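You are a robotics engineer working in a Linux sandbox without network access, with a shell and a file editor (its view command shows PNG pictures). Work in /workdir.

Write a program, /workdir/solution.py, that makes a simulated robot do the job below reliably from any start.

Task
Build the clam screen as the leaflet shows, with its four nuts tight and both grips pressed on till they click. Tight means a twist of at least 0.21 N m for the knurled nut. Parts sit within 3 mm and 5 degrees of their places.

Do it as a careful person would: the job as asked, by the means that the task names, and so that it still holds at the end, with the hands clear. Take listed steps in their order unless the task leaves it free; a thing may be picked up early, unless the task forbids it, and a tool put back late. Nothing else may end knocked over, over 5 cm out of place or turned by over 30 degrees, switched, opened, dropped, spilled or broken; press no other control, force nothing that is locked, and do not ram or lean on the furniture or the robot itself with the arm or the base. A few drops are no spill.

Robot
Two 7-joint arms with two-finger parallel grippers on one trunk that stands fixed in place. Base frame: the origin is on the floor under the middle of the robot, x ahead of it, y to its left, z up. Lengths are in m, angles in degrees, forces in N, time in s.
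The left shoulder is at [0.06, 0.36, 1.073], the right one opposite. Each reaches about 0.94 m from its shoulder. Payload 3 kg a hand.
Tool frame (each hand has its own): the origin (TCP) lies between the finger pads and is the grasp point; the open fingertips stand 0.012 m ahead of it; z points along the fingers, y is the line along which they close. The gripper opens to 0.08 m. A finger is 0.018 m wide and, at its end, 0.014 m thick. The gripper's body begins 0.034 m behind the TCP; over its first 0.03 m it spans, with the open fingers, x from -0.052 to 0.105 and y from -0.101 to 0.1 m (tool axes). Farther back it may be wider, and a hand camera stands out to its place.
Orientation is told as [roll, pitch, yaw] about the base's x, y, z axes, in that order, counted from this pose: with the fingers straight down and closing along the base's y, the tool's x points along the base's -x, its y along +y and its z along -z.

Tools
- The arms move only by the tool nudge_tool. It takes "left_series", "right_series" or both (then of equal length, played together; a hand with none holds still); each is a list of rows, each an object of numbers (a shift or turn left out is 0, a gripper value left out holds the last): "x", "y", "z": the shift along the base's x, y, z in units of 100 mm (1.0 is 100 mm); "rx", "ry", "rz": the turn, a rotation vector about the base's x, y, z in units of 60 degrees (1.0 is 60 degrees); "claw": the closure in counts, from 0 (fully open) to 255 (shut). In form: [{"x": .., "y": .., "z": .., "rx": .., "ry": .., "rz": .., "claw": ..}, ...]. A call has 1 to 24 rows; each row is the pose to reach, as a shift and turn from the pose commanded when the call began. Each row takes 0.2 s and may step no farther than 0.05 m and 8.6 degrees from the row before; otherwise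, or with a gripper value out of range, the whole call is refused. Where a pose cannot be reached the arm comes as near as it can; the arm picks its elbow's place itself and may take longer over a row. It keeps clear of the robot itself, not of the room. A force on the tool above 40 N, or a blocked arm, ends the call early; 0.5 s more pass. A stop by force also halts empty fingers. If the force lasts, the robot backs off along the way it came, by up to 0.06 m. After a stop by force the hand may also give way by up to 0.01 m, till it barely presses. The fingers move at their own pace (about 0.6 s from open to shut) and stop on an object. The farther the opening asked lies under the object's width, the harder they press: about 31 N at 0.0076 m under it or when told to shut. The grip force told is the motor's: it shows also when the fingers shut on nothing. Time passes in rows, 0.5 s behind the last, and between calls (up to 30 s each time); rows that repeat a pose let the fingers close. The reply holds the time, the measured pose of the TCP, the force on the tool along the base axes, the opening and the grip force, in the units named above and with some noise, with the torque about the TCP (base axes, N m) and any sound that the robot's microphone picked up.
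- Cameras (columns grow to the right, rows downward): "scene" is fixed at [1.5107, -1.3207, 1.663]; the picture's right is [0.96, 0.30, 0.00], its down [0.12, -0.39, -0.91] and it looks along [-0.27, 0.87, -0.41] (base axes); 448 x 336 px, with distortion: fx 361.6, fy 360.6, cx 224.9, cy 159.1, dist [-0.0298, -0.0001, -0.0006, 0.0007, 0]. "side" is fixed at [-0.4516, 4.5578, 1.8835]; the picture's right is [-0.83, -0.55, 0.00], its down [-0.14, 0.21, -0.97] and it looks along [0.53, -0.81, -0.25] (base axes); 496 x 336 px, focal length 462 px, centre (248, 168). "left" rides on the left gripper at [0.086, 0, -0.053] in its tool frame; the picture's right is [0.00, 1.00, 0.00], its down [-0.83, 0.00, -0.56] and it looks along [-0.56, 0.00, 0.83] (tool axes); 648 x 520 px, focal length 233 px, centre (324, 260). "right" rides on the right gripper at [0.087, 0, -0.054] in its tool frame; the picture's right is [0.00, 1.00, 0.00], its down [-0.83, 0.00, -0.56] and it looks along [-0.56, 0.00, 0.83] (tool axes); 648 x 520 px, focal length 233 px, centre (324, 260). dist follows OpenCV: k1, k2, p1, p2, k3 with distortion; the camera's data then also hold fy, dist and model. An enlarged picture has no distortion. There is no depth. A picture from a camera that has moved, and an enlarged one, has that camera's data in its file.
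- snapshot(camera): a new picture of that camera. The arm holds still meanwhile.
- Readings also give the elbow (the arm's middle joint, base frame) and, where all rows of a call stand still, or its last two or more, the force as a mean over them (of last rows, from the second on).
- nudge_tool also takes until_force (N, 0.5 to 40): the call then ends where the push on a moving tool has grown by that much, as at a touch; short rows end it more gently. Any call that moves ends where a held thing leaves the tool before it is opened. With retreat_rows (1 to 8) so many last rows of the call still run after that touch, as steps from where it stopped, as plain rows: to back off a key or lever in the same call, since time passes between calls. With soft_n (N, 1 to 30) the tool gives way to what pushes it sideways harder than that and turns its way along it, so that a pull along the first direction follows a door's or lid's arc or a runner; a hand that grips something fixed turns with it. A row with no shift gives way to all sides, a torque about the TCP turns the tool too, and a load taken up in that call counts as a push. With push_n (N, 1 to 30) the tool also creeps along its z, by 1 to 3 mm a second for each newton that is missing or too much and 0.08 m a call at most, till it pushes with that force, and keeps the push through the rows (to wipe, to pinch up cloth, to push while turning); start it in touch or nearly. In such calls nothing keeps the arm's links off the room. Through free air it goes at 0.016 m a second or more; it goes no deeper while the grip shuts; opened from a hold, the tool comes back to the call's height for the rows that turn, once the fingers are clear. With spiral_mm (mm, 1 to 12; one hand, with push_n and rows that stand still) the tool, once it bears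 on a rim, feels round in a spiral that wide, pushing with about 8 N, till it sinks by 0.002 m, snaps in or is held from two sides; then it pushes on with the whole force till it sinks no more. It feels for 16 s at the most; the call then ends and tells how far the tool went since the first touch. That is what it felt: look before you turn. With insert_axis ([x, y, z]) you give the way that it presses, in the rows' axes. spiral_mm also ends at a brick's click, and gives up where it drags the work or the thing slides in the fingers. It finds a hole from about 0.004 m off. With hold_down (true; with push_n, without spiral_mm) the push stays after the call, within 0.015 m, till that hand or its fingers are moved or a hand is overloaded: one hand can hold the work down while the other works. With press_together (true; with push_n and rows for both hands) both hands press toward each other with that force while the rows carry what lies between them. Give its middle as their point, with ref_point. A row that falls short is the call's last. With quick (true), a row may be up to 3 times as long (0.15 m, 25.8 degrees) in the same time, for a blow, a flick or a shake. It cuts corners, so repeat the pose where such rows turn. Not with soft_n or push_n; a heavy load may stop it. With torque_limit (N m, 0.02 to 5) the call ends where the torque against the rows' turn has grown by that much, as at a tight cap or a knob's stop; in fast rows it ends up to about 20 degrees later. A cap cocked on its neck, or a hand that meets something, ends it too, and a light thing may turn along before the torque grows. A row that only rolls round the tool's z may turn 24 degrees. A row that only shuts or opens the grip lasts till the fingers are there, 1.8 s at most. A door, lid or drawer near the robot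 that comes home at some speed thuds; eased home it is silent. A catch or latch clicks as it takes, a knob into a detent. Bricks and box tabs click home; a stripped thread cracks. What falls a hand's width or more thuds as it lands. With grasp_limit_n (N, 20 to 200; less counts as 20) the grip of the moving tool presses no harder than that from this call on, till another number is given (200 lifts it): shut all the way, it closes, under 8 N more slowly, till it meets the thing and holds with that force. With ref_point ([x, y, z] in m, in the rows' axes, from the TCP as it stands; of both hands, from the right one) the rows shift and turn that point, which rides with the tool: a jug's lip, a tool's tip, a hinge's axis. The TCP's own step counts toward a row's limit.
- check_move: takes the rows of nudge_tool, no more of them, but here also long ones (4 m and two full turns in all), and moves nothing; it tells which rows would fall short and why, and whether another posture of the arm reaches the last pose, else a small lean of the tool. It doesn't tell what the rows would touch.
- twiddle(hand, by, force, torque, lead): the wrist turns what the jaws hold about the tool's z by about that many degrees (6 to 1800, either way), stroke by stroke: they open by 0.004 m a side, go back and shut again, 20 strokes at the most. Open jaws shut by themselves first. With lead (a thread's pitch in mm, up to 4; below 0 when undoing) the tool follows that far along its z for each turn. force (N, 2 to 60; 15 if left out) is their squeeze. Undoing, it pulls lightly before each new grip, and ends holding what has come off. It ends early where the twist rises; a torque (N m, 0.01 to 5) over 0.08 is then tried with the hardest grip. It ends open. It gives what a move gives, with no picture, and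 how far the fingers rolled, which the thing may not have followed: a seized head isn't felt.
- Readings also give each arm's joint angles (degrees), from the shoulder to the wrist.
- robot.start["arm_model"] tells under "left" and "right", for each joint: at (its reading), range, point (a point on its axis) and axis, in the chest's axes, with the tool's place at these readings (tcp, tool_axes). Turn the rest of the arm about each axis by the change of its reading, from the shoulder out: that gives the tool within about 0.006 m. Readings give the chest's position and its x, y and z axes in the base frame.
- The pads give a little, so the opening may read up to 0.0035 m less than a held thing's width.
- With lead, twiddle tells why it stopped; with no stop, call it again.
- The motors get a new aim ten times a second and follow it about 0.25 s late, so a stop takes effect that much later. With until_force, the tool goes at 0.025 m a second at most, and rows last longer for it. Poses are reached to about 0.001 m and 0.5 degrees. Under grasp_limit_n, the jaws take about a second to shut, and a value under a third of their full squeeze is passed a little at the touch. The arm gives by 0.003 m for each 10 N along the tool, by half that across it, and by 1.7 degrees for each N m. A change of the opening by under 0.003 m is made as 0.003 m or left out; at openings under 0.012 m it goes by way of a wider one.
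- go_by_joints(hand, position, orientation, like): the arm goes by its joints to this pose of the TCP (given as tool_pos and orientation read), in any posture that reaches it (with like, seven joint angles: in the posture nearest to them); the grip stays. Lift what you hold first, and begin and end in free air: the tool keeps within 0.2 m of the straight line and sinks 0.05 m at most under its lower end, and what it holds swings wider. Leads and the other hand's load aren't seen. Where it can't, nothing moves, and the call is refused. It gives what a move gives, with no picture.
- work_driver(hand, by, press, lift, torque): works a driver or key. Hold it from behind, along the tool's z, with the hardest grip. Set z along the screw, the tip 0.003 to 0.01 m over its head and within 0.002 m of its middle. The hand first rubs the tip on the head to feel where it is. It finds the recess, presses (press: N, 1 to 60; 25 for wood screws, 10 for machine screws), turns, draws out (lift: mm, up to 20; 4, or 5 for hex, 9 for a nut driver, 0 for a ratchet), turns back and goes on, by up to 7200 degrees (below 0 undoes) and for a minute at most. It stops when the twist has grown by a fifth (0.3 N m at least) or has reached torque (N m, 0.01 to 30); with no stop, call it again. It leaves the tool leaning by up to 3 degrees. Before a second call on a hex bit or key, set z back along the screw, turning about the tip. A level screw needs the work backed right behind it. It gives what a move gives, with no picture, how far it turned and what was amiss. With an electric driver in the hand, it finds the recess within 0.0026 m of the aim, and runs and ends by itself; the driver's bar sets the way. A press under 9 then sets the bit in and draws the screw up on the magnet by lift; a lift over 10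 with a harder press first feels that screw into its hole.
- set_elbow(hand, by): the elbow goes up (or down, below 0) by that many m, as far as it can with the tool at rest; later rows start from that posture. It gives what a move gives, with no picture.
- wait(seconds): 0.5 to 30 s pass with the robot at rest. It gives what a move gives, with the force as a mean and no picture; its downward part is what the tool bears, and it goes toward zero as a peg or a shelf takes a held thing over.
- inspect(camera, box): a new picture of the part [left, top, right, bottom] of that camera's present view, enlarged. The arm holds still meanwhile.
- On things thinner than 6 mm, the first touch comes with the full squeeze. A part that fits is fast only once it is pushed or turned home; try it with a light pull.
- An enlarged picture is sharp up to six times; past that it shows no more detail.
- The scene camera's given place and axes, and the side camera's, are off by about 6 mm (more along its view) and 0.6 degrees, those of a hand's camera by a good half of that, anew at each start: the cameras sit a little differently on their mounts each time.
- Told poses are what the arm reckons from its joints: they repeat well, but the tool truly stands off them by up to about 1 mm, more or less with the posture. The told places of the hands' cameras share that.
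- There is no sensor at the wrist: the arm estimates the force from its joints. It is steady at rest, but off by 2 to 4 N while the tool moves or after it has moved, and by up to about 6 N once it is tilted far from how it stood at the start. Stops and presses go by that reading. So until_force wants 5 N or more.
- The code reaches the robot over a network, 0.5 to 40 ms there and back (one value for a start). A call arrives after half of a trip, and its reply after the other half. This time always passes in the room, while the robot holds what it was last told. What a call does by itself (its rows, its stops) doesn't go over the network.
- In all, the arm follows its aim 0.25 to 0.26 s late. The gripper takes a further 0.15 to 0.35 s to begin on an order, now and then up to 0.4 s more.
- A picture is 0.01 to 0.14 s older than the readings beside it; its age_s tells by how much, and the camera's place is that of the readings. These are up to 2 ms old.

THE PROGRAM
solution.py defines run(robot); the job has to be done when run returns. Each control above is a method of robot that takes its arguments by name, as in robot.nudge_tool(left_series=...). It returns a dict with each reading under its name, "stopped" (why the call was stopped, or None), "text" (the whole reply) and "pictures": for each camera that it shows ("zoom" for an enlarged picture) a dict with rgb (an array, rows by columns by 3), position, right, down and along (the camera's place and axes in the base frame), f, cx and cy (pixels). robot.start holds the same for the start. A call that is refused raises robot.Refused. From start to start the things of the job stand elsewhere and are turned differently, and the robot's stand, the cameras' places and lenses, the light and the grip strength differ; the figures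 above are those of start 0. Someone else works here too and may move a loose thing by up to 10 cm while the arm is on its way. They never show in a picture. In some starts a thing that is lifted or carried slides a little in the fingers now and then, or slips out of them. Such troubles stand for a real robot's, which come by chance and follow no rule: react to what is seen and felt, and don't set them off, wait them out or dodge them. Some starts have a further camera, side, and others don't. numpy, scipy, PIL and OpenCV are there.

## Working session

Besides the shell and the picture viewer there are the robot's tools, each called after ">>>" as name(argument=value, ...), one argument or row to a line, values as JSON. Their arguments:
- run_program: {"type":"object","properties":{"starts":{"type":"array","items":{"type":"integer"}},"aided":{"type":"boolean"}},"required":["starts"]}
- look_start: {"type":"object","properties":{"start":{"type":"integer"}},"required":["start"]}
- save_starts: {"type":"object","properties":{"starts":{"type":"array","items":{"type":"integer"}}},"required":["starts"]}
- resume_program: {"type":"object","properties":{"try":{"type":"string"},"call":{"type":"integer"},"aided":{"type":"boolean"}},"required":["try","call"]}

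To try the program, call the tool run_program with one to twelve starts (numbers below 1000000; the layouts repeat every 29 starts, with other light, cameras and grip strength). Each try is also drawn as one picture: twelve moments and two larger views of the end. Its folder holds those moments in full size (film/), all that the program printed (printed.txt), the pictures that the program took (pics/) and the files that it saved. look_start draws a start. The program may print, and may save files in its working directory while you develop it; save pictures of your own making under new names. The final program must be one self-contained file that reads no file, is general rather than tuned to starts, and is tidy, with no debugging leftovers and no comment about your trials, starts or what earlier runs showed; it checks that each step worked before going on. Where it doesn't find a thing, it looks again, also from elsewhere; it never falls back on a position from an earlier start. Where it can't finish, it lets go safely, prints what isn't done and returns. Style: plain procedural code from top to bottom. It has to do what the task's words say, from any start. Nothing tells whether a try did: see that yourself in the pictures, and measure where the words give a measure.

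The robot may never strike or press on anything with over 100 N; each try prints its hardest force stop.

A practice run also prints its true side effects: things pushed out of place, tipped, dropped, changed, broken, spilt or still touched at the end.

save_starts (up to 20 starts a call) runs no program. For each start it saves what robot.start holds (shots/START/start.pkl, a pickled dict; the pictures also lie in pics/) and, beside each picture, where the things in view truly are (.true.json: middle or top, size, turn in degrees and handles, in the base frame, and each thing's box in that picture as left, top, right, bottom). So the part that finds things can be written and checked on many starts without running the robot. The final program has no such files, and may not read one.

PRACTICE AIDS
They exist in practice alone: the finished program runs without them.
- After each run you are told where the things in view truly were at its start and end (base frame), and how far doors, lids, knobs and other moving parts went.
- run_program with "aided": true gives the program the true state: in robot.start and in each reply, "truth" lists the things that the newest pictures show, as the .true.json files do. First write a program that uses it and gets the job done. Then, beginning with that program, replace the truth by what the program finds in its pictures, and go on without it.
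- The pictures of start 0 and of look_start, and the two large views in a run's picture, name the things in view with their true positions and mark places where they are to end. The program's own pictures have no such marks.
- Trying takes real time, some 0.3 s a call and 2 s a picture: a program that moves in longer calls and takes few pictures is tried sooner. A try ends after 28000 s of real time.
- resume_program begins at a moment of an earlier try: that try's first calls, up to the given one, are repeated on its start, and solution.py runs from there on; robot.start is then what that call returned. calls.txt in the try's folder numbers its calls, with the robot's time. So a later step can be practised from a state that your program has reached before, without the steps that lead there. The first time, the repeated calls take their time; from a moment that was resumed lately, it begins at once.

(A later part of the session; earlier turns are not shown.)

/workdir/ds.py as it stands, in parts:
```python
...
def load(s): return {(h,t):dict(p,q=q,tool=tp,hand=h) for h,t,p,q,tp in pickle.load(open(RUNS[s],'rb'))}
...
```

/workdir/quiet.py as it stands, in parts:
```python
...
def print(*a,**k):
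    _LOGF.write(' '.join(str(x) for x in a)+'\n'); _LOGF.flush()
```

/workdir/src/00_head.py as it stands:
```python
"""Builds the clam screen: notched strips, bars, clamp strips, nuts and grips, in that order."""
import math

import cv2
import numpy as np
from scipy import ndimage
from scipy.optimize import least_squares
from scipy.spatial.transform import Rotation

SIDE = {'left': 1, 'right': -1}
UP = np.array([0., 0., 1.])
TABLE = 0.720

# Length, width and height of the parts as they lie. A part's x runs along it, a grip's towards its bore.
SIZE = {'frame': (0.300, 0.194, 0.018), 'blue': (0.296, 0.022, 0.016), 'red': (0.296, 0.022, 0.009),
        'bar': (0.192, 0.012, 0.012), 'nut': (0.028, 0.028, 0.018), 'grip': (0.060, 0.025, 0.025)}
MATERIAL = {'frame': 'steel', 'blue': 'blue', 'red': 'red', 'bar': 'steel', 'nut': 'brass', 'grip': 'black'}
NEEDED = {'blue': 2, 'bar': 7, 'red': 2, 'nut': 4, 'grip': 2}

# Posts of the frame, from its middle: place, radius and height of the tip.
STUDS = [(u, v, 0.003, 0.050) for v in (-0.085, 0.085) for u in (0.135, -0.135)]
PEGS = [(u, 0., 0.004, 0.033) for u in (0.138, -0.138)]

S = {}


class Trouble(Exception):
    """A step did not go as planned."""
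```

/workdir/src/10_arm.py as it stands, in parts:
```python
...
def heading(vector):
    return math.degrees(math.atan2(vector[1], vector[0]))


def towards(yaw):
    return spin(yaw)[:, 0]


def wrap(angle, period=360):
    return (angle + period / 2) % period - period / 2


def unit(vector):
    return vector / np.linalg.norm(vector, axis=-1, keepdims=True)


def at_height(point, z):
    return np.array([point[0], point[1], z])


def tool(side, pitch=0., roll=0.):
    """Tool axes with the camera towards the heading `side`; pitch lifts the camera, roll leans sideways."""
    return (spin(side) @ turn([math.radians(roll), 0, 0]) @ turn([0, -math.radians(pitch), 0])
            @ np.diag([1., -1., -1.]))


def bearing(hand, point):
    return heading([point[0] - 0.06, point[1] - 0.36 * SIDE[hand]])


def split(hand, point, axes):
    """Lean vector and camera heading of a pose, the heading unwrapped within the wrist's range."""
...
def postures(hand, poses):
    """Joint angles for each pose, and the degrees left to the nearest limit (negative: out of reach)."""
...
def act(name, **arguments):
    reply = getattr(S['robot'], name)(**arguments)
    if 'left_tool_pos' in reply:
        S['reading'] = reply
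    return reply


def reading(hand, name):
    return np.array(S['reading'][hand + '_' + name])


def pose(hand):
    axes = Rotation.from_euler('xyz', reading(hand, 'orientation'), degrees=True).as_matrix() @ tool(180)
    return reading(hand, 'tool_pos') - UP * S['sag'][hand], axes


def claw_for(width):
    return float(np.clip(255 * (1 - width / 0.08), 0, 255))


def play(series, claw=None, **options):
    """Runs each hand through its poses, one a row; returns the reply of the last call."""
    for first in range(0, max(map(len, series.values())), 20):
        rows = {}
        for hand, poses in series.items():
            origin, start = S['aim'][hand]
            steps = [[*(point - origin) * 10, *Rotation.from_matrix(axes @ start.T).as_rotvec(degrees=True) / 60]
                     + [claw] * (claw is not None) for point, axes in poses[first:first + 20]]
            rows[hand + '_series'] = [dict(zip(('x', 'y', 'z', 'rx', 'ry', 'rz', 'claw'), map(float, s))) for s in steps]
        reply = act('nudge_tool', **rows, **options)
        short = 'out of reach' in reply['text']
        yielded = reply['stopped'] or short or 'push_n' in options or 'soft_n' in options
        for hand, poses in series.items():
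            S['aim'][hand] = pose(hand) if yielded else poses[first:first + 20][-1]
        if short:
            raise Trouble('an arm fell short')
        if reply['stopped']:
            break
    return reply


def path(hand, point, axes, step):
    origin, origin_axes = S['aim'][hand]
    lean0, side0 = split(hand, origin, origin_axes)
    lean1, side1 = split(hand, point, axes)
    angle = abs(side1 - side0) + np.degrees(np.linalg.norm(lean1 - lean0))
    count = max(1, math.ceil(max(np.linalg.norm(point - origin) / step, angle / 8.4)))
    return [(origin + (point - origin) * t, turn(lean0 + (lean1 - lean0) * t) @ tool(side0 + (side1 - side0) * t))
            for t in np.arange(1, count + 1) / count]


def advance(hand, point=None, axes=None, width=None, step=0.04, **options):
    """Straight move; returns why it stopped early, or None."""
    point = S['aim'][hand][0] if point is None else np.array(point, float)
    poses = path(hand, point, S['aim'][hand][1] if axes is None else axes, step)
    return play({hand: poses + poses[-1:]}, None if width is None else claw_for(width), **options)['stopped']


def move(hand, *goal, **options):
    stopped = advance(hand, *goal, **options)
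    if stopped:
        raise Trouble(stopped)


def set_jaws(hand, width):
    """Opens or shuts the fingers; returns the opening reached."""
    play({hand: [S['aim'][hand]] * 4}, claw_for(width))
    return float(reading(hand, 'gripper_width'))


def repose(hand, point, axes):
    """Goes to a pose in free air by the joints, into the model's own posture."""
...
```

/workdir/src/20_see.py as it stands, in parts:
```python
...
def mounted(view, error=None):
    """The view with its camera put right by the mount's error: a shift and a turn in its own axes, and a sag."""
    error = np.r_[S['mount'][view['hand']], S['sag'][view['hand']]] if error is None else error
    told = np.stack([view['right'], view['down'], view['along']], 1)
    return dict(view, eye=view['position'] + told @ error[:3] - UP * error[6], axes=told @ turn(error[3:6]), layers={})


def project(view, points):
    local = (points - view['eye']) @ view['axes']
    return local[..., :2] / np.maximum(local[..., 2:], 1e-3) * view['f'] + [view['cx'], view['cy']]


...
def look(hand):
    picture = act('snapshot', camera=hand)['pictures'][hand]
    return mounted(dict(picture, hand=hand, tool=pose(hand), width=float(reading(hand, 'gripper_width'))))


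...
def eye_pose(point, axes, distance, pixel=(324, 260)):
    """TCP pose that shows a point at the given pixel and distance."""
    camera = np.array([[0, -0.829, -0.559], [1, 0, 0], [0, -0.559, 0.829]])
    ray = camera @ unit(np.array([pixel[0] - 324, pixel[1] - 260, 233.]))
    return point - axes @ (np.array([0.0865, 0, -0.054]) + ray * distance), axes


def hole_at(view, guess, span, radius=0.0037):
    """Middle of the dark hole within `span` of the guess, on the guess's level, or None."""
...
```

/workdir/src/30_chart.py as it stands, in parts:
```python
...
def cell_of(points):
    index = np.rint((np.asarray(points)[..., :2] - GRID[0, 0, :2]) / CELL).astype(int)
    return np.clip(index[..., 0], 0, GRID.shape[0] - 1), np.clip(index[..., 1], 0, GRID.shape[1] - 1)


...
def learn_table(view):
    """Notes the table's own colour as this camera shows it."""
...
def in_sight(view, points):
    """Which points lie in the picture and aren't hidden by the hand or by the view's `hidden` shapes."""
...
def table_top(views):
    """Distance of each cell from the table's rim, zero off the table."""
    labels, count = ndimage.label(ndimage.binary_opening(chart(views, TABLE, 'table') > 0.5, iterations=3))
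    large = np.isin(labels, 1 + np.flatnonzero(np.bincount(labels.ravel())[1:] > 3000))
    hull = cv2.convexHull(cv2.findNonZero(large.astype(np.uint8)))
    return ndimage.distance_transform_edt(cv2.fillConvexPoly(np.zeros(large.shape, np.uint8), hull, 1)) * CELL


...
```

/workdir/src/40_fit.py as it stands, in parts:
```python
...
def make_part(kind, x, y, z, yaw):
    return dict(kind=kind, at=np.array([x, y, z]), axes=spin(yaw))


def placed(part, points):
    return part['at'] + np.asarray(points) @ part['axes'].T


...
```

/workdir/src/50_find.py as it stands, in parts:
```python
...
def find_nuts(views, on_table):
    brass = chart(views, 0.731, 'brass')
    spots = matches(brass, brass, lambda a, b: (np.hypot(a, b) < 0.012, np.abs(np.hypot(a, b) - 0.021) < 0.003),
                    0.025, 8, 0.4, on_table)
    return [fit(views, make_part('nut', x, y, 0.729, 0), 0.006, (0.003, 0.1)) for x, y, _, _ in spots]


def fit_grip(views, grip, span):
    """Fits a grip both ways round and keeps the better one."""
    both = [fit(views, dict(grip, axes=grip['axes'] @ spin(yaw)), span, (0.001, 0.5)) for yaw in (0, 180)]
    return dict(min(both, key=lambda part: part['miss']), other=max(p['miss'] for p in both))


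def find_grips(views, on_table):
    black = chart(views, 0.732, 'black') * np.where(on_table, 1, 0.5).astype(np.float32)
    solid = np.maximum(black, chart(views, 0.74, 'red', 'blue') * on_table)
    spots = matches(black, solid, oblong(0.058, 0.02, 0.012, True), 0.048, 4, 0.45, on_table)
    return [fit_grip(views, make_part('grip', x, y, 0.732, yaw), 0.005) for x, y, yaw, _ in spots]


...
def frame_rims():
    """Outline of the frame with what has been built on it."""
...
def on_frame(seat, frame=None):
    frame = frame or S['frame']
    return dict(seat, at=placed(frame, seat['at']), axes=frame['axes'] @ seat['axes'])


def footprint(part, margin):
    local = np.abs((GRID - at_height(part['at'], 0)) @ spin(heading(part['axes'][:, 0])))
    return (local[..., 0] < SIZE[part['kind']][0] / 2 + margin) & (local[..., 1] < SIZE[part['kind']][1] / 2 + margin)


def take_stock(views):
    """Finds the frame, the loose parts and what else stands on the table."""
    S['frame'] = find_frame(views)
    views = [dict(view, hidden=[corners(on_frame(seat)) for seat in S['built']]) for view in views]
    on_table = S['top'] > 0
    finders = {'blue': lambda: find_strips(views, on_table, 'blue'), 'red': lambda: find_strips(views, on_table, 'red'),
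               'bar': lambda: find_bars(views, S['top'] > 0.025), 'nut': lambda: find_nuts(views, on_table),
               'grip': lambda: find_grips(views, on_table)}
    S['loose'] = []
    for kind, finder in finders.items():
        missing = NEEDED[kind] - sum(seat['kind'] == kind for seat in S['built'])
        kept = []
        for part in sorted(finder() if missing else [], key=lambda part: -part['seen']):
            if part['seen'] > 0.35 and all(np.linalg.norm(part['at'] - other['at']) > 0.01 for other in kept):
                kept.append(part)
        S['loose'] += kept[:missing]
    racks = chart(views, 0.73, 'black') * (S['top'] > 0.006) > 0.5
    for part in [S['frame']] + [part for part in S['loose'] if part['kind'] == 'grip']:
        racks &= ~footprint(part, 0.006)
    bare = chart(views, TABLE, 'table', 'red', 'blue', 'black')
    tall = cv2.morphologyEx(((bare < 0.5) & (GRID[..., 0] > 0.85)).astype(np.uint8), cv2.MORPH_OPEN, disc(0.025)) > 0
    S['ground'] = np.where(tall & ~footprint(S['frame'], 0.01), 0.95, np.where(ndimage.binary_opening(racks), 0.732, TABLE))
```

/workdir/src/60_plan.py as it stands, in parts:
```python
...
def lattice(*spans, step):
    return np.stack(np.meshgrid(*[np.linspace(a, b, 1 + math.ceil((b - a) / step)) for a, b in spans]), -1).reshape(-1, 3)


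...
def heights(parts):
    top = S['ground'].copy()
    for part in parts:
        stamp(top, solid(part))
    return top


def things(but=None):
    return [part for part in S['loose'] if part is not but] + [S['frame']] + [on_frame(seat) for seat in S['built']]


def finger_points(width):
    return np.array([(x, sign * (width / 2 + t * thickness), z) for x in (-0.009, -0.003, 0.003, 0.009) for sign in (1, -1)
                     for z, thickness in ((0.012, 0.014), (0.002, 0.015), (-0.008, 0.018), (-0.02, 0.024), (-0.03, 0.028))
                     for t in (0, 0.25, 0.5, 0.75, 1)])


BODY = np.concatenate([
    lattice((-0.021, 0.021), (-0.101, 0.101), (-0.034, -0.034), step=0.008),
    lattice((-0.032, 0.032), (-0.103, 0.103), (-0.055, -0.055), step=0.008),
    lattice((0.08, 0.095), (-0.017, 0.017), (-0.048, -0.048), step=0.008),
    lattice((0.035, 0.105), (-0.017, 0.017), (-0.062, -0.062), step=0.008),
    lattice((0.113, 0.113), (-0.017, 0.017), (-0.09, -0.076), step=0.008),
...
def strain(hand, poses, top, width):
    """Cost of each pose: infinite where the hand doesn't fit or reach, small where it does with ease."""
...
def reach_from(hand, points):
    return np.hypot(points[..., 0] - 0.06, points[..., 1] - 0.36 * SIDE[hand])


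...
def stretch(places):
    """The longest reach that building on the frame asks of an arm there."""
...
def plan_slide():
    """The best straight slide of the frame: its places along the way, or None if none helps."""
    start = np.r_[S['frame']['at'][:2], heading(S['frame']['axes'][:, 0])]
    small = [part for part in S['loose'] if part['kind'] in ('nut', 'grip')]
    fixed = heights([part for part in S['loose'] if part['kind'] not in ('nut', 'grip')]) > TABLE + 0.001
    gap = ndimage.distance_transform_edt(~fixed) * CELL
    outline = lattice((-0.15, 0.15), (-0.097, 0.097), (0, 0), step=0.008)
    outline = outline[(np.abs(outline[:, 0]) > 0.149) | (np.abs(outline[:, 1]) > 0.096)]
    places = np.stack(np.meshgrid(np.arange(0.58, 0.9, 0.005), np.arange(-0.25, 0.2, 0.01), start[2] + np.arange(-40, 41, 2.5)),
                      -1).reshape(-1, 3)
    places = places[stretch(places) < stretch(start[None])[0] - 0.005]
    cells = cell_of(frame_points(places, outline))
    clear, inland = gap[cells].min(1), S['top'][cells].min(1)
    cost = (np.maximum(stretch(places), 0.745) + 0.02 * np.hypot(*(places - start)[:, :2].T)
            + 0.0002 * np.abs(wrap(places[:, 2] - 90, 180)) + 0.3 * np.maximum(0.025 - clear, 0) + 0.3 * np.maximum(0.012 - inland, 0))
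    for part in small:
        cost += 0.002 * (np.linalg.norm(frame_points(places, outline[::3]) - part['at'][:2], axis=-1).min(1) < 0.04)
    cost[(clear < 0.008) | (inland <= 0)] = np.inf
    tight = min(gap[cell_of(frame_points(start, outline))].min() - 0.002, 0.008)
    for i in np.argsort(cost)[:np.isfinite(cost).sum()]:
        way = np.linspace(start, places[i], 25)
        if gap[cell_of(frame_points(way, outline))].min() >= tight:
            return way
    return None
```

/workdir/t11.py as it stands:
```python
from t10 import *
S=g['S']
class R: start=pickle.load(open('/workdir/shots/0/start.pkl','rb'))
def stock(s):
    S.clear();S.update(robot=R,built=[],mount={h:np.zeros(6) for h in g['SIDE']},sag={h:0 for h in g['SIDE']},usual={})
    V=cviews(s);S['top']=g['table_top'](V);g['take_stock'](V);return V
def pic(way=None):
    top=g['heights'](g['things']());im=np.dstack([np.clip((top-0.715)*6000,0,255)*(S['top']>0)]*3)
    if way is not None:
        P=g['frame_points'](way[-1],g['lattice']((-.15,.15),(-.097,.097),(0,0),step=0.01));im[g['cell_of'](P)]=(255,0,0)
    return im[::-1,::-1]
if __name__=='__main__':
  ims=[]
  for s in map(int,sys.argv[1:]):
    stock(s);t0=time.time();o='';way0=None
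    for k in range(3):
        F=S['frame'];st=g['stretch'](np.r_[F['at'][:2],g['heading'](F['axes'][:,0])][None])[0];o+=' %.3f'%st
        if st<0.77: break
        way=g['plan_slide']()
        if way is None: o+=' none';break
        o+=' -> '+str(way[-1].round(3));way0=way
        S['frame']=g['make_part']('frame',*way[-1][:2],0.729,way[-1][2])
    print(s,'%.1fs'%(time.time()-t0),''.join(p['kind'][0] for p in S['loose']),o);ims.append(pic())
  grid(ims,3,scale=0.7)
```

View /workdir/v/a.png

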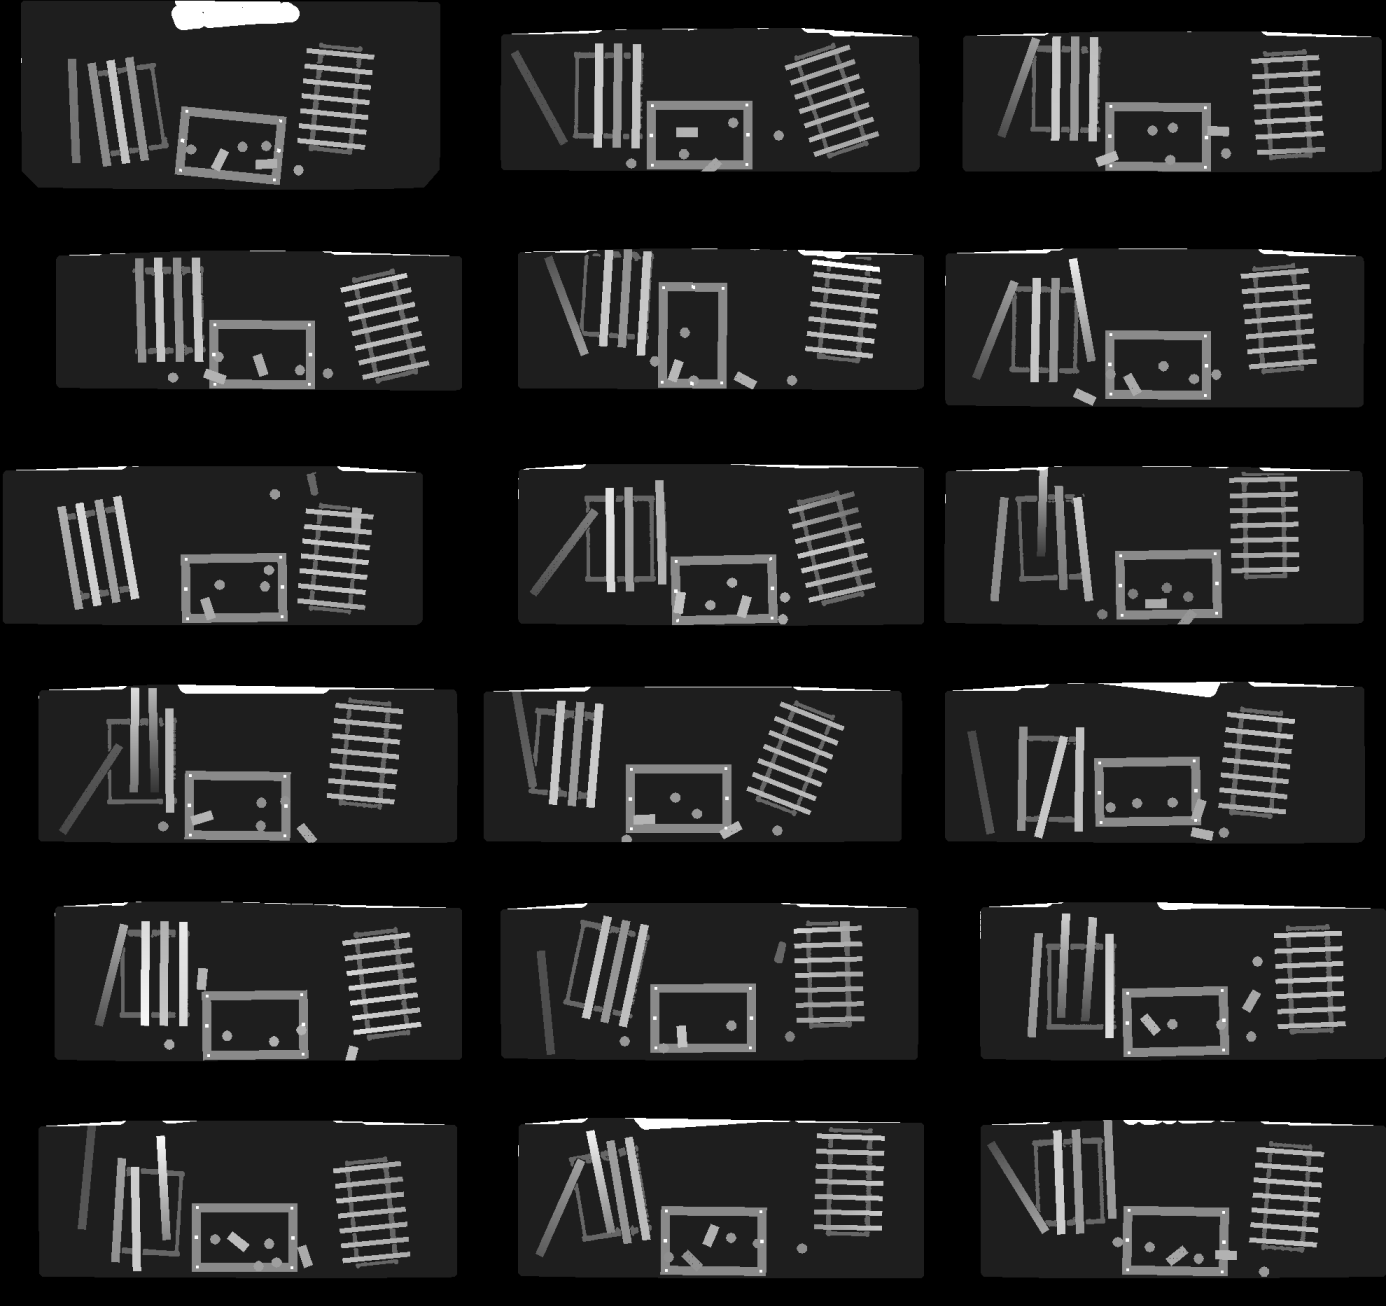

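```bash
cd /workdir && python3 - <<'E'
s=open('src/60_plan.py').read()
s=s.replace("start[2] + np.arange(-40, 41, 2.5)),\n                      -1).reshape(-1, 3)","start[2] + np.arange(-100, 101, 2.5)),\n                      -1).reshape(-1, 3)")
s=s.replace("    places = places[stretch(places) < stretch(start[None])[0] - 0.005]\n","    places = places[stretch(places) < min(stretch(start[None])[0] - 0.005, 0.83)]\n")
s=s.replace("+ 0.0002 * np.abs(wrap(places[:, 2] - 90, 180))","+ 0.00005 * np.abs(places[:, 2] - start[2])")
s+='''def hand_cloud(point, axes):
    arm = [(0, 0, -z) for z in (0.2, 0.25, 0.3)]
    return point + np.concatenate([BODY[::5], arm]) @ axes.T


def plan_drag(first, last):
    """Poses at which the two hands take a post each, and hold it at the end, to slide the frame between two places."""
    frames = [make_part('frame', *place[:2], 0.729, place[2]) for place in (first, last)]
    tops = [heights(S['loose'] + [frame] + [on_frame(seat, frame) for seat in S['built']]) for frame in frames]
    options = {}
    for hand in SIDE:
        options[hand] = []
        for u, v, _, tip in STUDS + PEGS:
            ends = [placed(frame, (u, v, tip - (0.008 if S['built'] or not v else 0.018))) for frame in frames]
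            ahead = bearing(hand, ends[0])
            grips = [(tool(ahead + side * SIDE[hand], pitch), abs(pitch) / 100)
                     for side in range(0, 241, 30) for pitch in (-20, 0, 15, 30, 42)]
            cost = np.array([extra for _, extra in grips])
            for end, top in zip(ends, tops):
                near = np.linalg.norm(GRID[..., :2] - end[:2], axis=-1) < 0.009
                cost += strain(hand, [(end, axes) for axes, _ in grips], np.where(near, TABLE, top), 0.024)
            options[hand] += [(cost[i], ends, grips[i][0]) for i in np.argsort(cost)[:8] if np.isfinite(cost[i])]
    best = None
    for left in options['left']:
        for right in options['right']:
            span = np.linalg.norm(left[1][0] - right[1][0])
            cost = left[0] + right[0] + 10 * max(0.27 - span, 0)
            if span > 0.15 and (best is None or cost < best[0]) and all(
                    left[1][i][1] > right[1][i][1] + 0.1 and
                    cdist(hand_cloud(left[1][i], left[2]), hand_cloud(right[1][i], right[2])).min() > 0.07 for i in (0, 1)):
                best = cost, dict(left=left[1:], right=right[1:])
    return best and best[1]


# ---------------------------------------------------------------- how to hold a part

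def make_hold(kind, along, side, pitch, roll, tip, opening, cost):
    """A way to hold a part: its place in the tool's frame, with the fingertips `tip` above its middle."""
    axes = tool(side, pitch, roll)
    rise = tip + 0.012 * math.cos(math.radians(pitch)) + 0.009 * abs(math.sin(math.radians(pitch)))
    tcp = np.array([along, 0, 0]) + rise * tool(side, 0, roll)[:, 2] * -1
    width = SIZE[kind][0] if kind == 'grip' and side % 180 == 90 else SIZE[kind][1]
    return dict(kind=kind, at=-axes.T @ tcp, axes=axes.T, width=width, opening=width + opening,
                cost=cost + (0.014 - opening) * 100)


def holds_for(kind, building):
    """The ways to hold a part for building it in, or for only moving it."""
    if kind == 'nut':
        rows = [(0, side, pitch, 0, -0.0065, abs(pitch) / 60) for side in range(0, 360, 15)
                for pitch in ((0,) if building else (-15, 0, 20, 35, 45))]
    elif kind == 'grip' and building:
        rows = [(-0.011, 0, pitch, 0, -0.009, abs(pitch - 42) / 20) for pitch in (34, 42)]
        rows += [(-0.011, 180, -25, 0, -0.009, 1)]
    elif kind == 'grip':
        rows = [(0, side, pitch, roll, -0.008, abs(pitch) / 60 + abs(roll) / 20 + (side % 180 > 0))
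                for side in (0, 90, 180, 270) for pitch in (-20, 0, 20, 35, 45) for roll in ((0,) if side % 180 else (-18, 0, 18))]
    elif kind == 'bar':
        rows = [(along, side, pitch, roll, tip, abs(pitch) / 20 + abs(roll) / 15 + abs(along) * 40 + (tip + 0.006) * 200)
                for along in (-0.015, 0, 0.015) for side in (0, 180) for pitch in (-12, 0, 15)
                for roll in (-23, -18, -10, 0, 10, 18, 23) for tip in (-0.006, -0.004)]
    else:
        tip = -0.006 if kind == 'blue' else -0.003
        rows = [(along * (1 - side / 90), side, pitch, 0, tip, abs(pitch) / 25 + cost) for side in (0, 180)
                for along, cost in ((0.0825, 0.8), (0.066, 0.3), (0.05, 0), (0.0165, 2), (-0.0165, 3), (-0.05, 4))
                for pitch in (-22, -15, -8, 0, 10, 20, 30, 40)]
    return [make_hold(kind, *row[:5], opening, row[5]) for row in rows for opening in (0.014, 0.007)]


def tool_pose(part, hold):
    axes = part['axes'] @ hold['axes'].T
    return part['at'] - axes @ hold['at'], axes


def carried(hand):
    point, axes = pose(hand)
    return dict(S['hold'][hand], at=point + axes @ S['hold'][hand]['at'], axes=axes @ S['hold'][hand]['axes'])


def ways_to_take(hand, part, building):
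    """The holds with which the hand gets at the part where it lies, each with its whole cost, best first."""
    top = heights(things(but=part))
    holds = holds_for(part['kind'], building)
    ways = []
    for opening in set(hold['opening'] for hold in holds):
        some = [hold for hold in holds if hold['opening'] == opening]
        cost = strain(hand, [tool_pose(part, hold) for hold in some], top, opening)
        ways += [dict(hold, cost=hold['cost'] + c) for hold, c in zip(some, cost) if np.isfinite(c)]
    return sorted(ways, key=lambda hold: hold['cost'])


def best_way(hand, holds, goals, top):
    """The cheapest (cost, hold, goal) that sets a part down at one of the goals."""
    pairs = [(hold, goal) for hold in holds for goal in goals]
    if not pairs:
        return np.inf, None, None
    poses = [tool_pose(dict(goal, at=goal['at'] + UP * 0.003), hold) for hold, goal in pairs]
    cost = strain(hand, poses, top, holds[0]['width'] + 0.006) + [hold['cost'] + goal.get('cost', 0) for hold, goal in pairs]
    return cost.min(), *pairs[cost.argmin()]


def free_spots(part, user, keep_out):
    """Places on the table for a small part, handy for the arm that will build it in, best first."""
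    taken = (heights(things(but=part)) > TABLE + 0.001) | keep_out
    gap = ndimage.distance_transform_edt(~taken) * CELL - SIZE[part['kind']][0] / 2
    inland = S['top'] - SIZE[part['kind']][0] / 2
    reach = reach_from(user, GRID)
    cost = (100 * np.maximum(0.035 - gap, 0) + 50 * np.maximum(0.03 - inland, 0) + 30 * np.maximum(reach - 0.72, 0)
            + 10 * np.maximum(0.56 - reach, 0) + 2 * np.linalg.norm(GRID[..., :2] - part['at'][:2], axis=-1))
    cost[(gap < 0.008) | (inland < 0.008) | (reach > 0.78)] = np.inf
    spots = []
    while len(spots) < 14 and np.isfinite(cost.min()):
        cell = np.unravel_index(cost.argmin(), cost.shape)
        spots.append((GRID[cell], cost[cell]))
        cost[np.linalg.norm(GRID - GRID[cell], axis=-1) < 0.05] = np.inf
    turns = [(yaw, 0) for yaw in range(0, 360, 45)] if part['kind'] == 'nut' else [
        (yaw, min(abs(yaw), 100) / 50) for yaw in (0, 30, -30, 60, -60, 90, -90, 135, -135, 180)]
    return [dict(make_part(part['kind'], *spot[:2], TABLE + SIZE[part['kind']][2] / 2, bearing(user, spot) + yaw), cost=c + extra)
            for spot, c in spots for yaw, extra in turns]


'''
open('src/60_plan.py','w').write(s)
s=open('src/00_head.py').read()
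s=s.replace("from scipy.spatial.transform","from scipy.spatial.distance import cdist\nfrom scipy.spatial.transform")
open('src/00_head.py','w').write(s)
s=open('src/50_find.py').read()
s=s.replace('''    return [fit_grip(views, make_part('grip', x, y, 0.732, yaw), 0.005) for x, y, yaw, _ in spots]''','''    return [dict(fit_grip(views, make_part('grip', x, y, 0.732, yaw), 0.005), score=score) for x, y, yaw, score in spots]''')
s=s.replace("key=lambda part: -part['seen'])","key=lambda part: -part['seen'] - part.get('score', 0))")
open('src/50_find.py','w').write(s)
E
cat > src/70_handle.py <<'E'
# ---------------------------------------------------------------- getting about

def home(hand):
    return np.array([0.45, 0.42 * SIDE[hand], 1.05]), tool(90 * SIDE[hand])


def load_points(hand):
    """Points of the hand and of what it holds, in the tool's frame."""
    shapes = [BODY[::3], finger_points(0.08)]
    if S['hold'][hand]:
        length, width, height = SIZE[S['hold'][hand]['kind']]
        box = lattice((-length / 2, length / 2), (-width / 2, width / 2), (-height / 2, height / 2), step=0.03)
        shapes.append(placed(S['hold'][hand], box))
    return np.concatenate(shapes)


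def route(hand, stations, step):
    poses, start = [], S['aim'][hand]
    for station in stations:
        if np.linalg.norm(station[0] - start[0]) > 1e-4 or not np.allclose(station[1], start[1], atol=1e-3):
            poses += path(hand, start, station, step)
            start = station
    return poses + [stations[-1]]


def travel(hand, point, axes, width=None):
    """Rises clear of the work, crosses over, drawing the arm in where it must, and comes down to the pose."""
    for other in SIDE:
        if other != hand and np.linalg.norm(point - home(hand)[0]) > 0.001:
            park(other)
    shape = load_points(hand)
    tall = ndimage.maximum_filter(S['ground'], 15) > 0.9
    safe = 0.812 if any(seat['kind'] == 'grip' for seat in S['built']) else 0.79
    ends = [S['aim'][hand], (np.array(point, float), axes)]
    near_by = np.linalg.norm(ends[0][0] - ends[1][0]) < 0.15 and np.allclose(ends[0][1], ends[1][1], atol=0.2)
    for pull in (0, 0.05, 0.1, 0.15, 0.2):
        inward = [towards(bearing(hand, p)) * (0 if near_by else np.clip(reach_from(hand, p) - 0.76 + 2 * pull, 0, 0.1 + pull))
                  for p, _ in ends]
        gates = [(p - shift, r) for (p, r), shift in zip(ends, inward)]
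        swept = np.array([p + shape @ r.T for p, r in path(hand, *gates, 0.02)])
        if not tall[cell_of(swept)].any():
            break
    level = safe + max(-(shape @ r.T)[:, 2].min() for _, r in path(hand, *gates, 1) + ends)
    stations = [(at_height(p, max(p[2], level)), r) for p, r in (ends[0], *gates, ends[1])] + ends[1:]
    stopped = play({hand: route(hand, stations, 0.03 if S['hold'][hand] else 0.045)}, width)['stopped']
    if stopped:
        raise Trouble(stopped)


def park(hand):
    if np.linalg.norm(S['aim'][hand][0] - home(hand)[0]) > 0.01:
        travel(hand, *home(hand))
        if np.abs(postures(hand, [home(hand)])[0][0] - reading(hand, 'joint angles')).max() > 25:
            repose(hand, *home(hand))


def survey_views(shift=0.):
    views = []
    for hand in sorted(SIDE, key=lambda hand: -np.linalg.norm(S['aim'][hand][0] - home(hand)[0])):
        for y in (0., 0.34):
            travel(hand, (0.63 + shift, (y + shift) * SIDE[hand], 1.03 - shift / 2), tool(0, 28), 0.08)
            views.append(look(hand))
    return views


def calibrate(hand, marks):
    """Finds how the hand's camera sits on its mount from the holes of the nuts, seen from all round."""
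    sign = SIDE[hand]
    plans = []
    for mark in sorted(marks, key=lambda mark: np.linalg.norm(marks - mark, axis=1).sum()):
        poses = []
        for side, pitch, roll, pixel in ((20, 42, 0, (324, 280)), (20, 0, 0, (324, 110)), (60, 0, 25, (450, 260)),
                                         (100, 0, -25, (200, 260)), (130, 30, 0, (324, 130)), (180, -25, 0, (324, 280)),
                                         (180, 0, 0, (324, 110)), (240, 0, 0, (324, 280))):
            axes = tool(bearing(hand, mark) + side * sign, pitch, roll * sign)
            point = eye_pose(mark, axes, 0.1, pixel)[0]
            ray = eye_pose(mark, axes, 1.1, pixel)[0] - point
            poses.append((point + ray * max(0.06, (0.84 - point[2]) / ray[2]), axes))
        plans.append([p for p, slack in zip(poses, postures(hand, poses)[1]) if slack > 5 and p[0][0] < 0.82])
    sights = []
    for point, axes in max(plans, key=len):
        travel(hand, point, axes)
        view = look(hand)
        for i, mark in enumerate(marks):
            if in_sight(view, mark + lattice((-0.02, 0.02), (-0.02, 0.02), (0, 0), step=0.02)[None]).all():
                found = hole_at(view, mark, 0.014)
                if found is not None and np.linalg.norm(found - view['eye']) < 0.35:
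                    sights.append((view, i, project(view, found), np.linalg.norm(found - view['eye']) / view['f']))

    def misses(x):
        places = marks + np.c_[x[7:].reshape(-1, 2), np.zeros(len(marks))]
        seen = [(project(mounted(view, x), places[i]) - pixel) * scale / 0.0003 for view, i, pixel, scale in sights]
        return np.concatenate(seen + [x / np.r_[0.004, 0.004, 0.008, [0.01] * 3, 0.002, [0.02] * (len(x) - 7)]])

    result = least_squares(misses, np.zeros(7 + 2 * len(marks)), loss='soft_l1', x_scale=1e-3)
    doubt = np.sqrt(np.diag(np.linalg.inv(result.jac.T @ result.jac)))
    e = np.hypot(*result.fun[:2 * len(sights)].reshape(-1, 2).T) * 0.3  #D
    note('cal', hand, [len(p) for p in plans], len(sights), (result.x[:3] * 1000).round(1), np.degrees(result.x[3:6]).round(2), 'dz %.1f' % (result.x[6] * 1000), 'res %.2f %.2f' % (np.median(e), e.max()), 'sd', (doubt[:7] * 1000).round(1))  #D
    S['mount'][hand], S['sag'][hand] = result.x[:6], result.x[6]
    S['aim'][hand] = pose(hand)


# ---------------------------------------------------------------- taking and setting down

def two_views(hand, point, axes):
    """Pictures from beside and from straight above a grasp, where the hand then stays."""
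    above = point + UP * 0.085
    aside = unit(at_height(axes[:, 1], 0)) * 0.07
    views = []
    for spot in (min(above + aside, above - aside, key=lambda p: reach_from(hand, p)), above):
        travel(hand, spot, axes, 0.08)
        views.append(look(hand))
    return views


def refit(views, part):
    if part['kind'] == 'grip':
        return fit_grip(views, part, 0.006)
    if part['kind'] != 'nut':
        return fit(views, part, 0.007, (0.02, 5))
    nut = fit(views, part, 0.006, (0.003, 0.1))
    if abs(nut['at'][2] - 0.729) < 0.004:
        nut['at'][2] = 0.729
    hole = hole_at(views[-1], nut['at'] + UP * 0.009, 0.003)
    return dict(nut, seen=0.) if hole is None else dict(nut, at=hole - UP * 0.009)


def apart(one, other):
    """How far two places of a part differ, at its ends."""
    ends = np.array([[1, 0, 0], [-1, 0, 0]]) * SIZE[one['kind']][0] / 2 * (one['kind'] != 'nut')
    return np.linalg.norm(placed(one, ends) - placed(other, ends), axis=1).max()


def take(hand, part, hold):
    """Looks closely at a loose part, grips it and checks the grip."""
    found = refit(two_views(hand, *tool_pose(part, hold)), part)
    note('take', hand, brief(part), '->', brief(found), 'hold', hold['at'], hold['opening'], hold['cost'])  #D
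    if found['seen'] < 0.45:
        raise Trouble('a %s is not where it was seen' % part['kind'])
    moved = apart(found, part)
    part.update(found)
    if moved > 0.012:
        return False
    point, axes = tool_pose(part, hold)
    move(hand, point + UP * 0.03, axes, hold['opening'], step=0.015)
    move(hand, point, step=0.005, until_force=9)
    S['loose'] = [other for other in S['loose'] if other is not part]
    S['hold'][hand] = hold
    width = set_jaws(hand, 0)
    show(hand, 'gripped')  #D
    if abs(width + 0.001 - hold['width']) > 0.004:
        raise Trouble('the fingers missed a %s' % part['kind'])
    return True


def check_hold(hand):
    if abs(reading(hand, 'gripper_width') + 0.001 - S['hold'][hand]['width']) > 0.004:
        raise Trouble('a %s slipped from the fingers' % S['hold'][hand]['kind'])


def let_go(hand, play_room):
    set_jaws(hand, S['hold'][hand]['width'] + play_room)
    S['hold'][hand] = None
    move(hand, S['aim'][hand][0] + UP * 0.04, step=0.02)


def set_down(hand, goal):
    """Carries what the hand holds to a place on the table and leaves it there."""
    point, axes = tool_pose(goal, S['hold'][hand])
    travel(hand, point + UP * 0.035, axes)
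    check_hold(hand)
    advance(hand, point + UP * 0.0005, step=0.004, until_force=7)
    show(hand, 'set')  #D
    S['loose'].append({key: carried(hand)[key] for key in ('kind', 'at', 'axes')})
    let_go(hand, 0.012)


def shift_part(part, users, keep_out):
    """Moves a small part to a free spot, handy for the first of the arms `users` that this can be done for."""
    top = heights(things(but=part))
    for user in users:
        goals = free_spots(part, user, keep_out)
        plans = [(*best_way(hand, ways_to_take(hand, part, False)[:30:3], goals, top), hand) for hand in SIDE
                 if reach_from(hand, part['at']) < 0.89]
        cost, hold, goal, hand = min(plans, key=lambda plan: plan[0], default=(np.inf,) * 4)
        if np.isfinite(cost):
            note('shift', user, cost, brief(goal))  #D
            if take(hand, part, hold):
                set_down(hand, goal)
            return
    raise Trouble('a %s cannot be moved' % part['kind'])


def drag_frame(first, last, grips):
    """Takes a post of the frame in each hand and slides it from one place to the other."""
    for hand in SIDE:
        park(hand)
    starts = {hand: (ends[0], axes) for hand, (ends, axes) in grips.items()}
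    together({hand: (point + UP * 0.1, axes) for hand, (point, axes) in starts.items()}, 0.04, 0.08)
    frame = fit([look(hand) for hand in SIDE], S['frame'], 0.006, rims=frame_rims())
    note('drag', brief(S['frame']), brief(frame), last)  #D
    if frame['seen'] < 0.35 or apart(frame, S['frame']) > 0.006:
        raise Trouble('the frame is not where it was seen')
    posts = {hand: (point - S['frame']['at']) @ S['frame']['axes'] for hand, (point, _) in starts.items()}
    first = np.r_[frame['at'][:2], first[2] + wrap(heading(frame['axes'][:, 0]) - first[2])]

    def poses_at(place, rise):
        frame = make_part('frame', *place[:2], 0.729 + rise, place[2])
        return {hand: (placed(frame, posts[hand]), starts[hand][1]) for hand in SIDE}

    together(poses_at(first, 0.04), 0.015, 0.026)
    together(poses_at(first, 0), 0.005, until_force=10)
    play({hand: [S['aim'][hand]] * 4 for hand in SIDE}, 0)
    for hand in SIDE: show(hand, 'post')  #D
    if not all(0.002 < reading(hand, 'gripper_width') < 0.011 for hand in SIDE):
        raise Trouble('the fingers missed a post of the frame')
    count = 3 + int((np.hypot(*(last - first)[:2]) + 0.003 * abs(last[2] - first[2])) / 0.009)
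    way = [poses_at(first, 0.004)] * 2 + [poses_at(place, 0.004) for place in np.linspace(first, last, count)]
    way += [poses_at(last, 0.002), poses_at(last, 0)]
    stopped = play({hand: [poses[hand] for poses in way] for hand in SIDE})['stopped']
    for hand in SIDE: show(hand, 'dragged')  #D
    if stopped:
        raise Trouble(stopped)
    play({hand: [S['aim'][hand]] * 4 for hand in SIDE}, 0.026)
    together(poses_at(last, 0.1), 0.03)
    S['frame'] = make_part('frame', *last[:2], 0.729, last[2])
    S['frame'] = fit([look(hand) for hand in SIDE], S['frame'], 0.008, rims=frame_rims())
    note('dragged', brief(S['frame']))  #D
    together({hand: home(hand) for hand in SIDE}, 0.045)


def together(goals, step, width=None, **options):
    series = {hand: path(hand, S['aim'][hand], goal, step) for hand, goal in goals.items()}
    count = max(map(len, series.values())) + 1
    stopped = play({hand: poses + poses[-1:] * (count - len(poses)) for hand, poses in series.items()}, width, **options)['stopped']
    if stopped:
        raise Trouble(stopped)


def bring_frame():
    """Slides the frame to where the arms can work on it, having moved the small parts out of its way."""
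    for _ in range(12):
        start = np.r_[S['frame']['at'][:2], heading(S['frame']['axes'][:, 0])]
        way = plan_slide() if stretch(start[None])[0] > 0.775 else None
        if way is None:
            return
        swept = np.any([footprint(make_part('frame', *place[:2], 0, place[2]), 0.012) for place in way], 0)
        small = [part for part in S['loose'] if part['kind'] in ('nut', 'grip')]
        in_way = [part for part in small if (footprint(part, 0) & swept).any()]
        if in_way:
            in_way.sort(key=lambda part: -part['at'][1])
            part = next((part for part in in_way if any(ways_to_take(hand, part, False) for hand in SIDE)), in_way[0])
            same = [other['at'][1] for other in small if other['kind'] == part['kind']]
            users = ['left', 'right'] if part['at'][1] > np.median(same) else ['right', 'left']
            shift_part(part, users, ndimage.binary_dilation(swept, iterations=3))
            continue
        for last in way[:3:-4]:
            grips = abs(last[2] - start[2]) < 50 and plan_drag(start, last)
            if grips:
                drag_frame(start, last, grips)
                break
        else:
            raise Trouble('the hands cannot get at the frame')


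E
python3 - <<'E'
s=open('/workdir/src/10_arm.py').read()
s=s.replace("def play(series, claw=None, **options):","def play(series, width=None, **options):").replace("+ [claw] * (claw is not None) for","+ ([] if width is None else [claw_for(width)]) for")
s=s.replace('''def path(hand, point, axes, step):
    origin, origin_axes = S['aim'][hand]
''','''def path(hand, start, goal, step):
    (origin, origin_axes), (point, axes) = start, goal
''')
s=s.replace('''    poses = path(hand, point, S['aim'][hand][1] if axes is None else axes, step)
    return play({hand: poses + poses[-1:]}, None if width is None else claw_for(width), **options)['stopped']''','''    poses = path(hand, S['aim'][hand], (point, S['aim'][hand][1] if axes is None else axes), step)
    return play({hand: poses + poses[-1:]}, width, **options)['stopped']''')
s=s.replace("play({hand: [S['aim'][hand]] * 4}, claw_for(width))","play({hand: [S['aim'][hand]] * 4}, width)")
open('/workdir/src/10_arm.py','w').write(s)
s=open('/workdir/src/20_see.py').read()
s=s.replace("    return mounted(dict(picture, hand=hand, tool=pose(hand), width=float(reading(hand, 'gripper_width'))))","    view = mounted(dict(picture, hand=hand, tool=pose(hand), width=float(reading(hand, 'gripper_width'))))\n    keep(view)  #D\n    return view")
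open('/workdir/src/20_see.py','w').write(s)
E
cat > src/90_run.py <<'E'
# ---------------------------------------------------------------- the job

def get_ready(robot):
    """Raises the hands, calibrates their cameras and takes stock of the table."""
    S.update(robot=robot, reading=robot.start, usual={}, built=[], loose=[], ground=np.full(GRID.shape[:2], TABLE),
             mount={hand: np.zeros(6) for hand in SIDE}, sag=dict.fromkeys(SIDE, 0.), hold=dict.fromkeys(SIDE))
    S['aim'] = {hand: pose(hand) for hand in SIDE}
    together({hand: home(hand) for hand in SIDE}, 0.045, 0.08)
    views = survey_views()
    for view in views[::2]:
        learn_table(view)
    S['top'] = table_top(views)
    marks = []
    for nut in find_nuts(views, S['top'] > 0):
        if nut['seen'] > 0.3 and all(np.linalg.norm(at_height(nut['at'], 0.738) - mark) > 0.02 for mark in marks):
            marks.append(at_height(nut['at'], 0.738))
    for hand in reversed(SIDE):
        calibrate(hand, np.array(marks))
    views = [mounted(view) for view in views]
    S['top'] = table_top(views)
    take_stock(views)


E
cat > dev.py <<'E'
import pickle,sys,traceback
_LOGF=open('log.txt','w'); _VIEWS=[]
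np.set_printoptions(precision=4,suppress=True,linewidth=200)
def note(*a):
    _LOGF.write('[%d %.0fs] '%(len(_VIEWS),S['reading']['time_s'])+' '.join('%.4g'%x if isinstance(x,float) else str(x) for x in a)+'\n'); _LOGF.flush()
def extra(r):
    std=('time_s','left_','right_','chest','left joints','right joints','truth')
    return ' | '.join(l for l in r['text'].split('\n') if not l.startswith(std))
def show(h,tag=''):
    r=S['reading']; d=(pose(h)[0]-S['aim'][h][0])*1000
    note(tag,h[0],pose(h)[0],'off',d.round(1),'F',r[h+'_contact_force'],'T',r[h+'_wrist_torque'],'w',r[h+'_gripper_width'],r[h+'_grasp_force'],r['stopped'] or '',extra(r))
def brief(p):
    return '%s %s y%.2f t%.1f%s'%(p['kind'],p['at'],heading(p['axes'][:,0]),np.degrees(np.arcsin(p['axes'][2,0])),' seen %.2f miss %.2f'%(p['seen'],p['miss']) if 'seen' in p else '')+(' other %.2f'%p['other'] if 'other' in p else '')
def keep(v):
    _VIEWS.append({k:x for k,x in v.items() if k!='layers'})
def dump(name='state'):
    pickle.dump({k:v for k,v in S.items() if k!='robot'},open(name+'.pkl','wb'))
def dump_views():
    for v in _VIEWS:
        if 'rgb' in v: v['png']=cv2.imencode('.png',v.pop('rgb'),[cv2.IMWRITE_PNG_COMPRESSION,1])[1]
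    pickle.dump(_VIEWS,open('views.pkl','wb'))
def checkpoint(name):
    act('wait',seconds=0.5); note('CHECKPOINT',name,S['reading']['time_s']); dump(name)
def restore(robot,path):
    S.update(pickle.load(open(path,'rb'))); S['robot']=robot
    if 'arm_model' not in robot.start: note('no arm model in start')
def guarded(f):
    def run(robot):
        try: f(robot)
        except Exception: note(traceback.format_exc()); print(traceback.format_exc()[-600:])
        finally: dump(); dump_views()
    return run
E
cat > e3.py <<'E'
@guarded
def run(robot):
    get_ready(robot)
    for p in [S['frame']]+S['loose']: note(brief(p))
    bring_frame()
    checkpoint('frame')
E
./mk.sh e3.py; cat >> st.py <<'E'
def views(run):
    V=pickle.load(open(glob.glob(f'/workdir/runs/{run}*/views.pkl')[0],'rb'))
    class L(list):
        def __getitem__(s,i):
            if isinstance(i,slice): return [s[k] for k in range(*i.indices(len(s)))]
            v=list.__getitem__(s,i);return dict(v,rgb=cv2.imdecode(v['png'],1),layers={})
    return L(V)
E
python3 t11.py 3 4 6 21 2>&1 | tail -4
```

```text
3 2.1s bbrrbbbbbbbnnnngg  0.948 -> [ 0.67  -0.09  89.714] 0.797 none
4 1.9s bbrrbbbbbbbnnnngg  0.943 -> [ 6.7000e-01 -4.0000e-02  8.9526e+01] 0.774 none
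6 1.4s bbrrbbbbbbbnnnngg  0.871 -> [ 0.66   0.    93.382] 0.742
21 1.3s bbrrbbbbbbbnnnngg  0.869 -> [ 6.4000e-01 -3.0000e-02  9.0048e+01] 0.742
```

>>> run_program(
  starts=[2],
  aided=true,
)

```text
start 2: the program ran to its end; ended at 217 s after 111 calls; force stops 0; side effects: none; picture: runs/010_start2/film.png
truly, at the start (base frame, m): screen frame middle [0.776, 0.0, 0.749], turned 92.0 degrees; notched strip middle [0.743, 0.445, 0.728], turned 2.0 degrees; clamp strip middle [0.747, 0.266, 0.736], turned 9.0 degrees; notched strip middle [0.739, 0.32, 0.74], turned 9.0 degrees; clamp strip middle [0.731, 0.373, 0.736], turned 9.0 degrees; screen bar middle [0.651, -0.288, 0.738], turned -6.0 degrees; screen bar middle [0.693, -0.292, 0.738], turned -6.0 degrees; screen bar middle [0.736, -0.296, 0.738], turned -6.0 degrees; screen bar middle [0.779, -0.3, 0.738], turned -6.0 degrees; screen bar middle [0.822, -0.304, 0.738], turned -6.0 degrees; screen bar middle [0.865, -0.308, 0.738], turned -6.0 degrees; screen bar middle [0.909, -0.313, 0.738], turned 174.0 degrees; hand grip middle [0.604, 0.03, 0.732], turned 154.0 degrees; hand grip middle [0.591, -0.104, 0.732], turned 93.0 degrees; knurled nut middle [0.572, -0.195, 0.729], turned 60.0 degrees; knurled nut middle [0.639, -0.034, 0.729], turned 101.0 degrees
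truly, at the end (base frame, m): screen frame middle [0.661, 0.0, 0.749], turned 92.0 degrees; notched strip middle [0.743, 0.445, 0.728], turned 2.0 degrees; clamp strip middle [0.747, 0.266, 0.736], turned 9.0 degrees; notched strip middle [0.739, 0.32, 0.74], turned 9.0 degrees; clamp strip middle [0.731, 0.373, 0.736], turned 9.0 degrees; screen bar middle [0.651, -0.288, 0.738], turned -6.0 degrees; screen bar middle [0.693, -0.292, 0.738], turned -6.0 degrees; screen bar middle [0.736, -0.296, 0.738], turned -6.0 degrees; screen bar middle [0.779, -0.3, 0.738], turned -6.0 degrees; screen bar middle [0.822, -0.304, 0.738], turned -6.0 degrees; screen bar middle [0.865, -0.308, 0.738], turned -6.0 degrees; screen bar middle [0.909, -0.313, 0.738], turned 174.0 degrees; hand grip middle [0.715, 0.523, 0.732], turned 15.0 degrees; hand grip middle [0.695, -0.452, 0.732], turned 72.0 degrees; knurled nut middle [0.572, -0.195, 0.729], turned 60.0 degrees; knurled nut middle [0.56, 0.214, 0.729], turned 86.0 degrees
```

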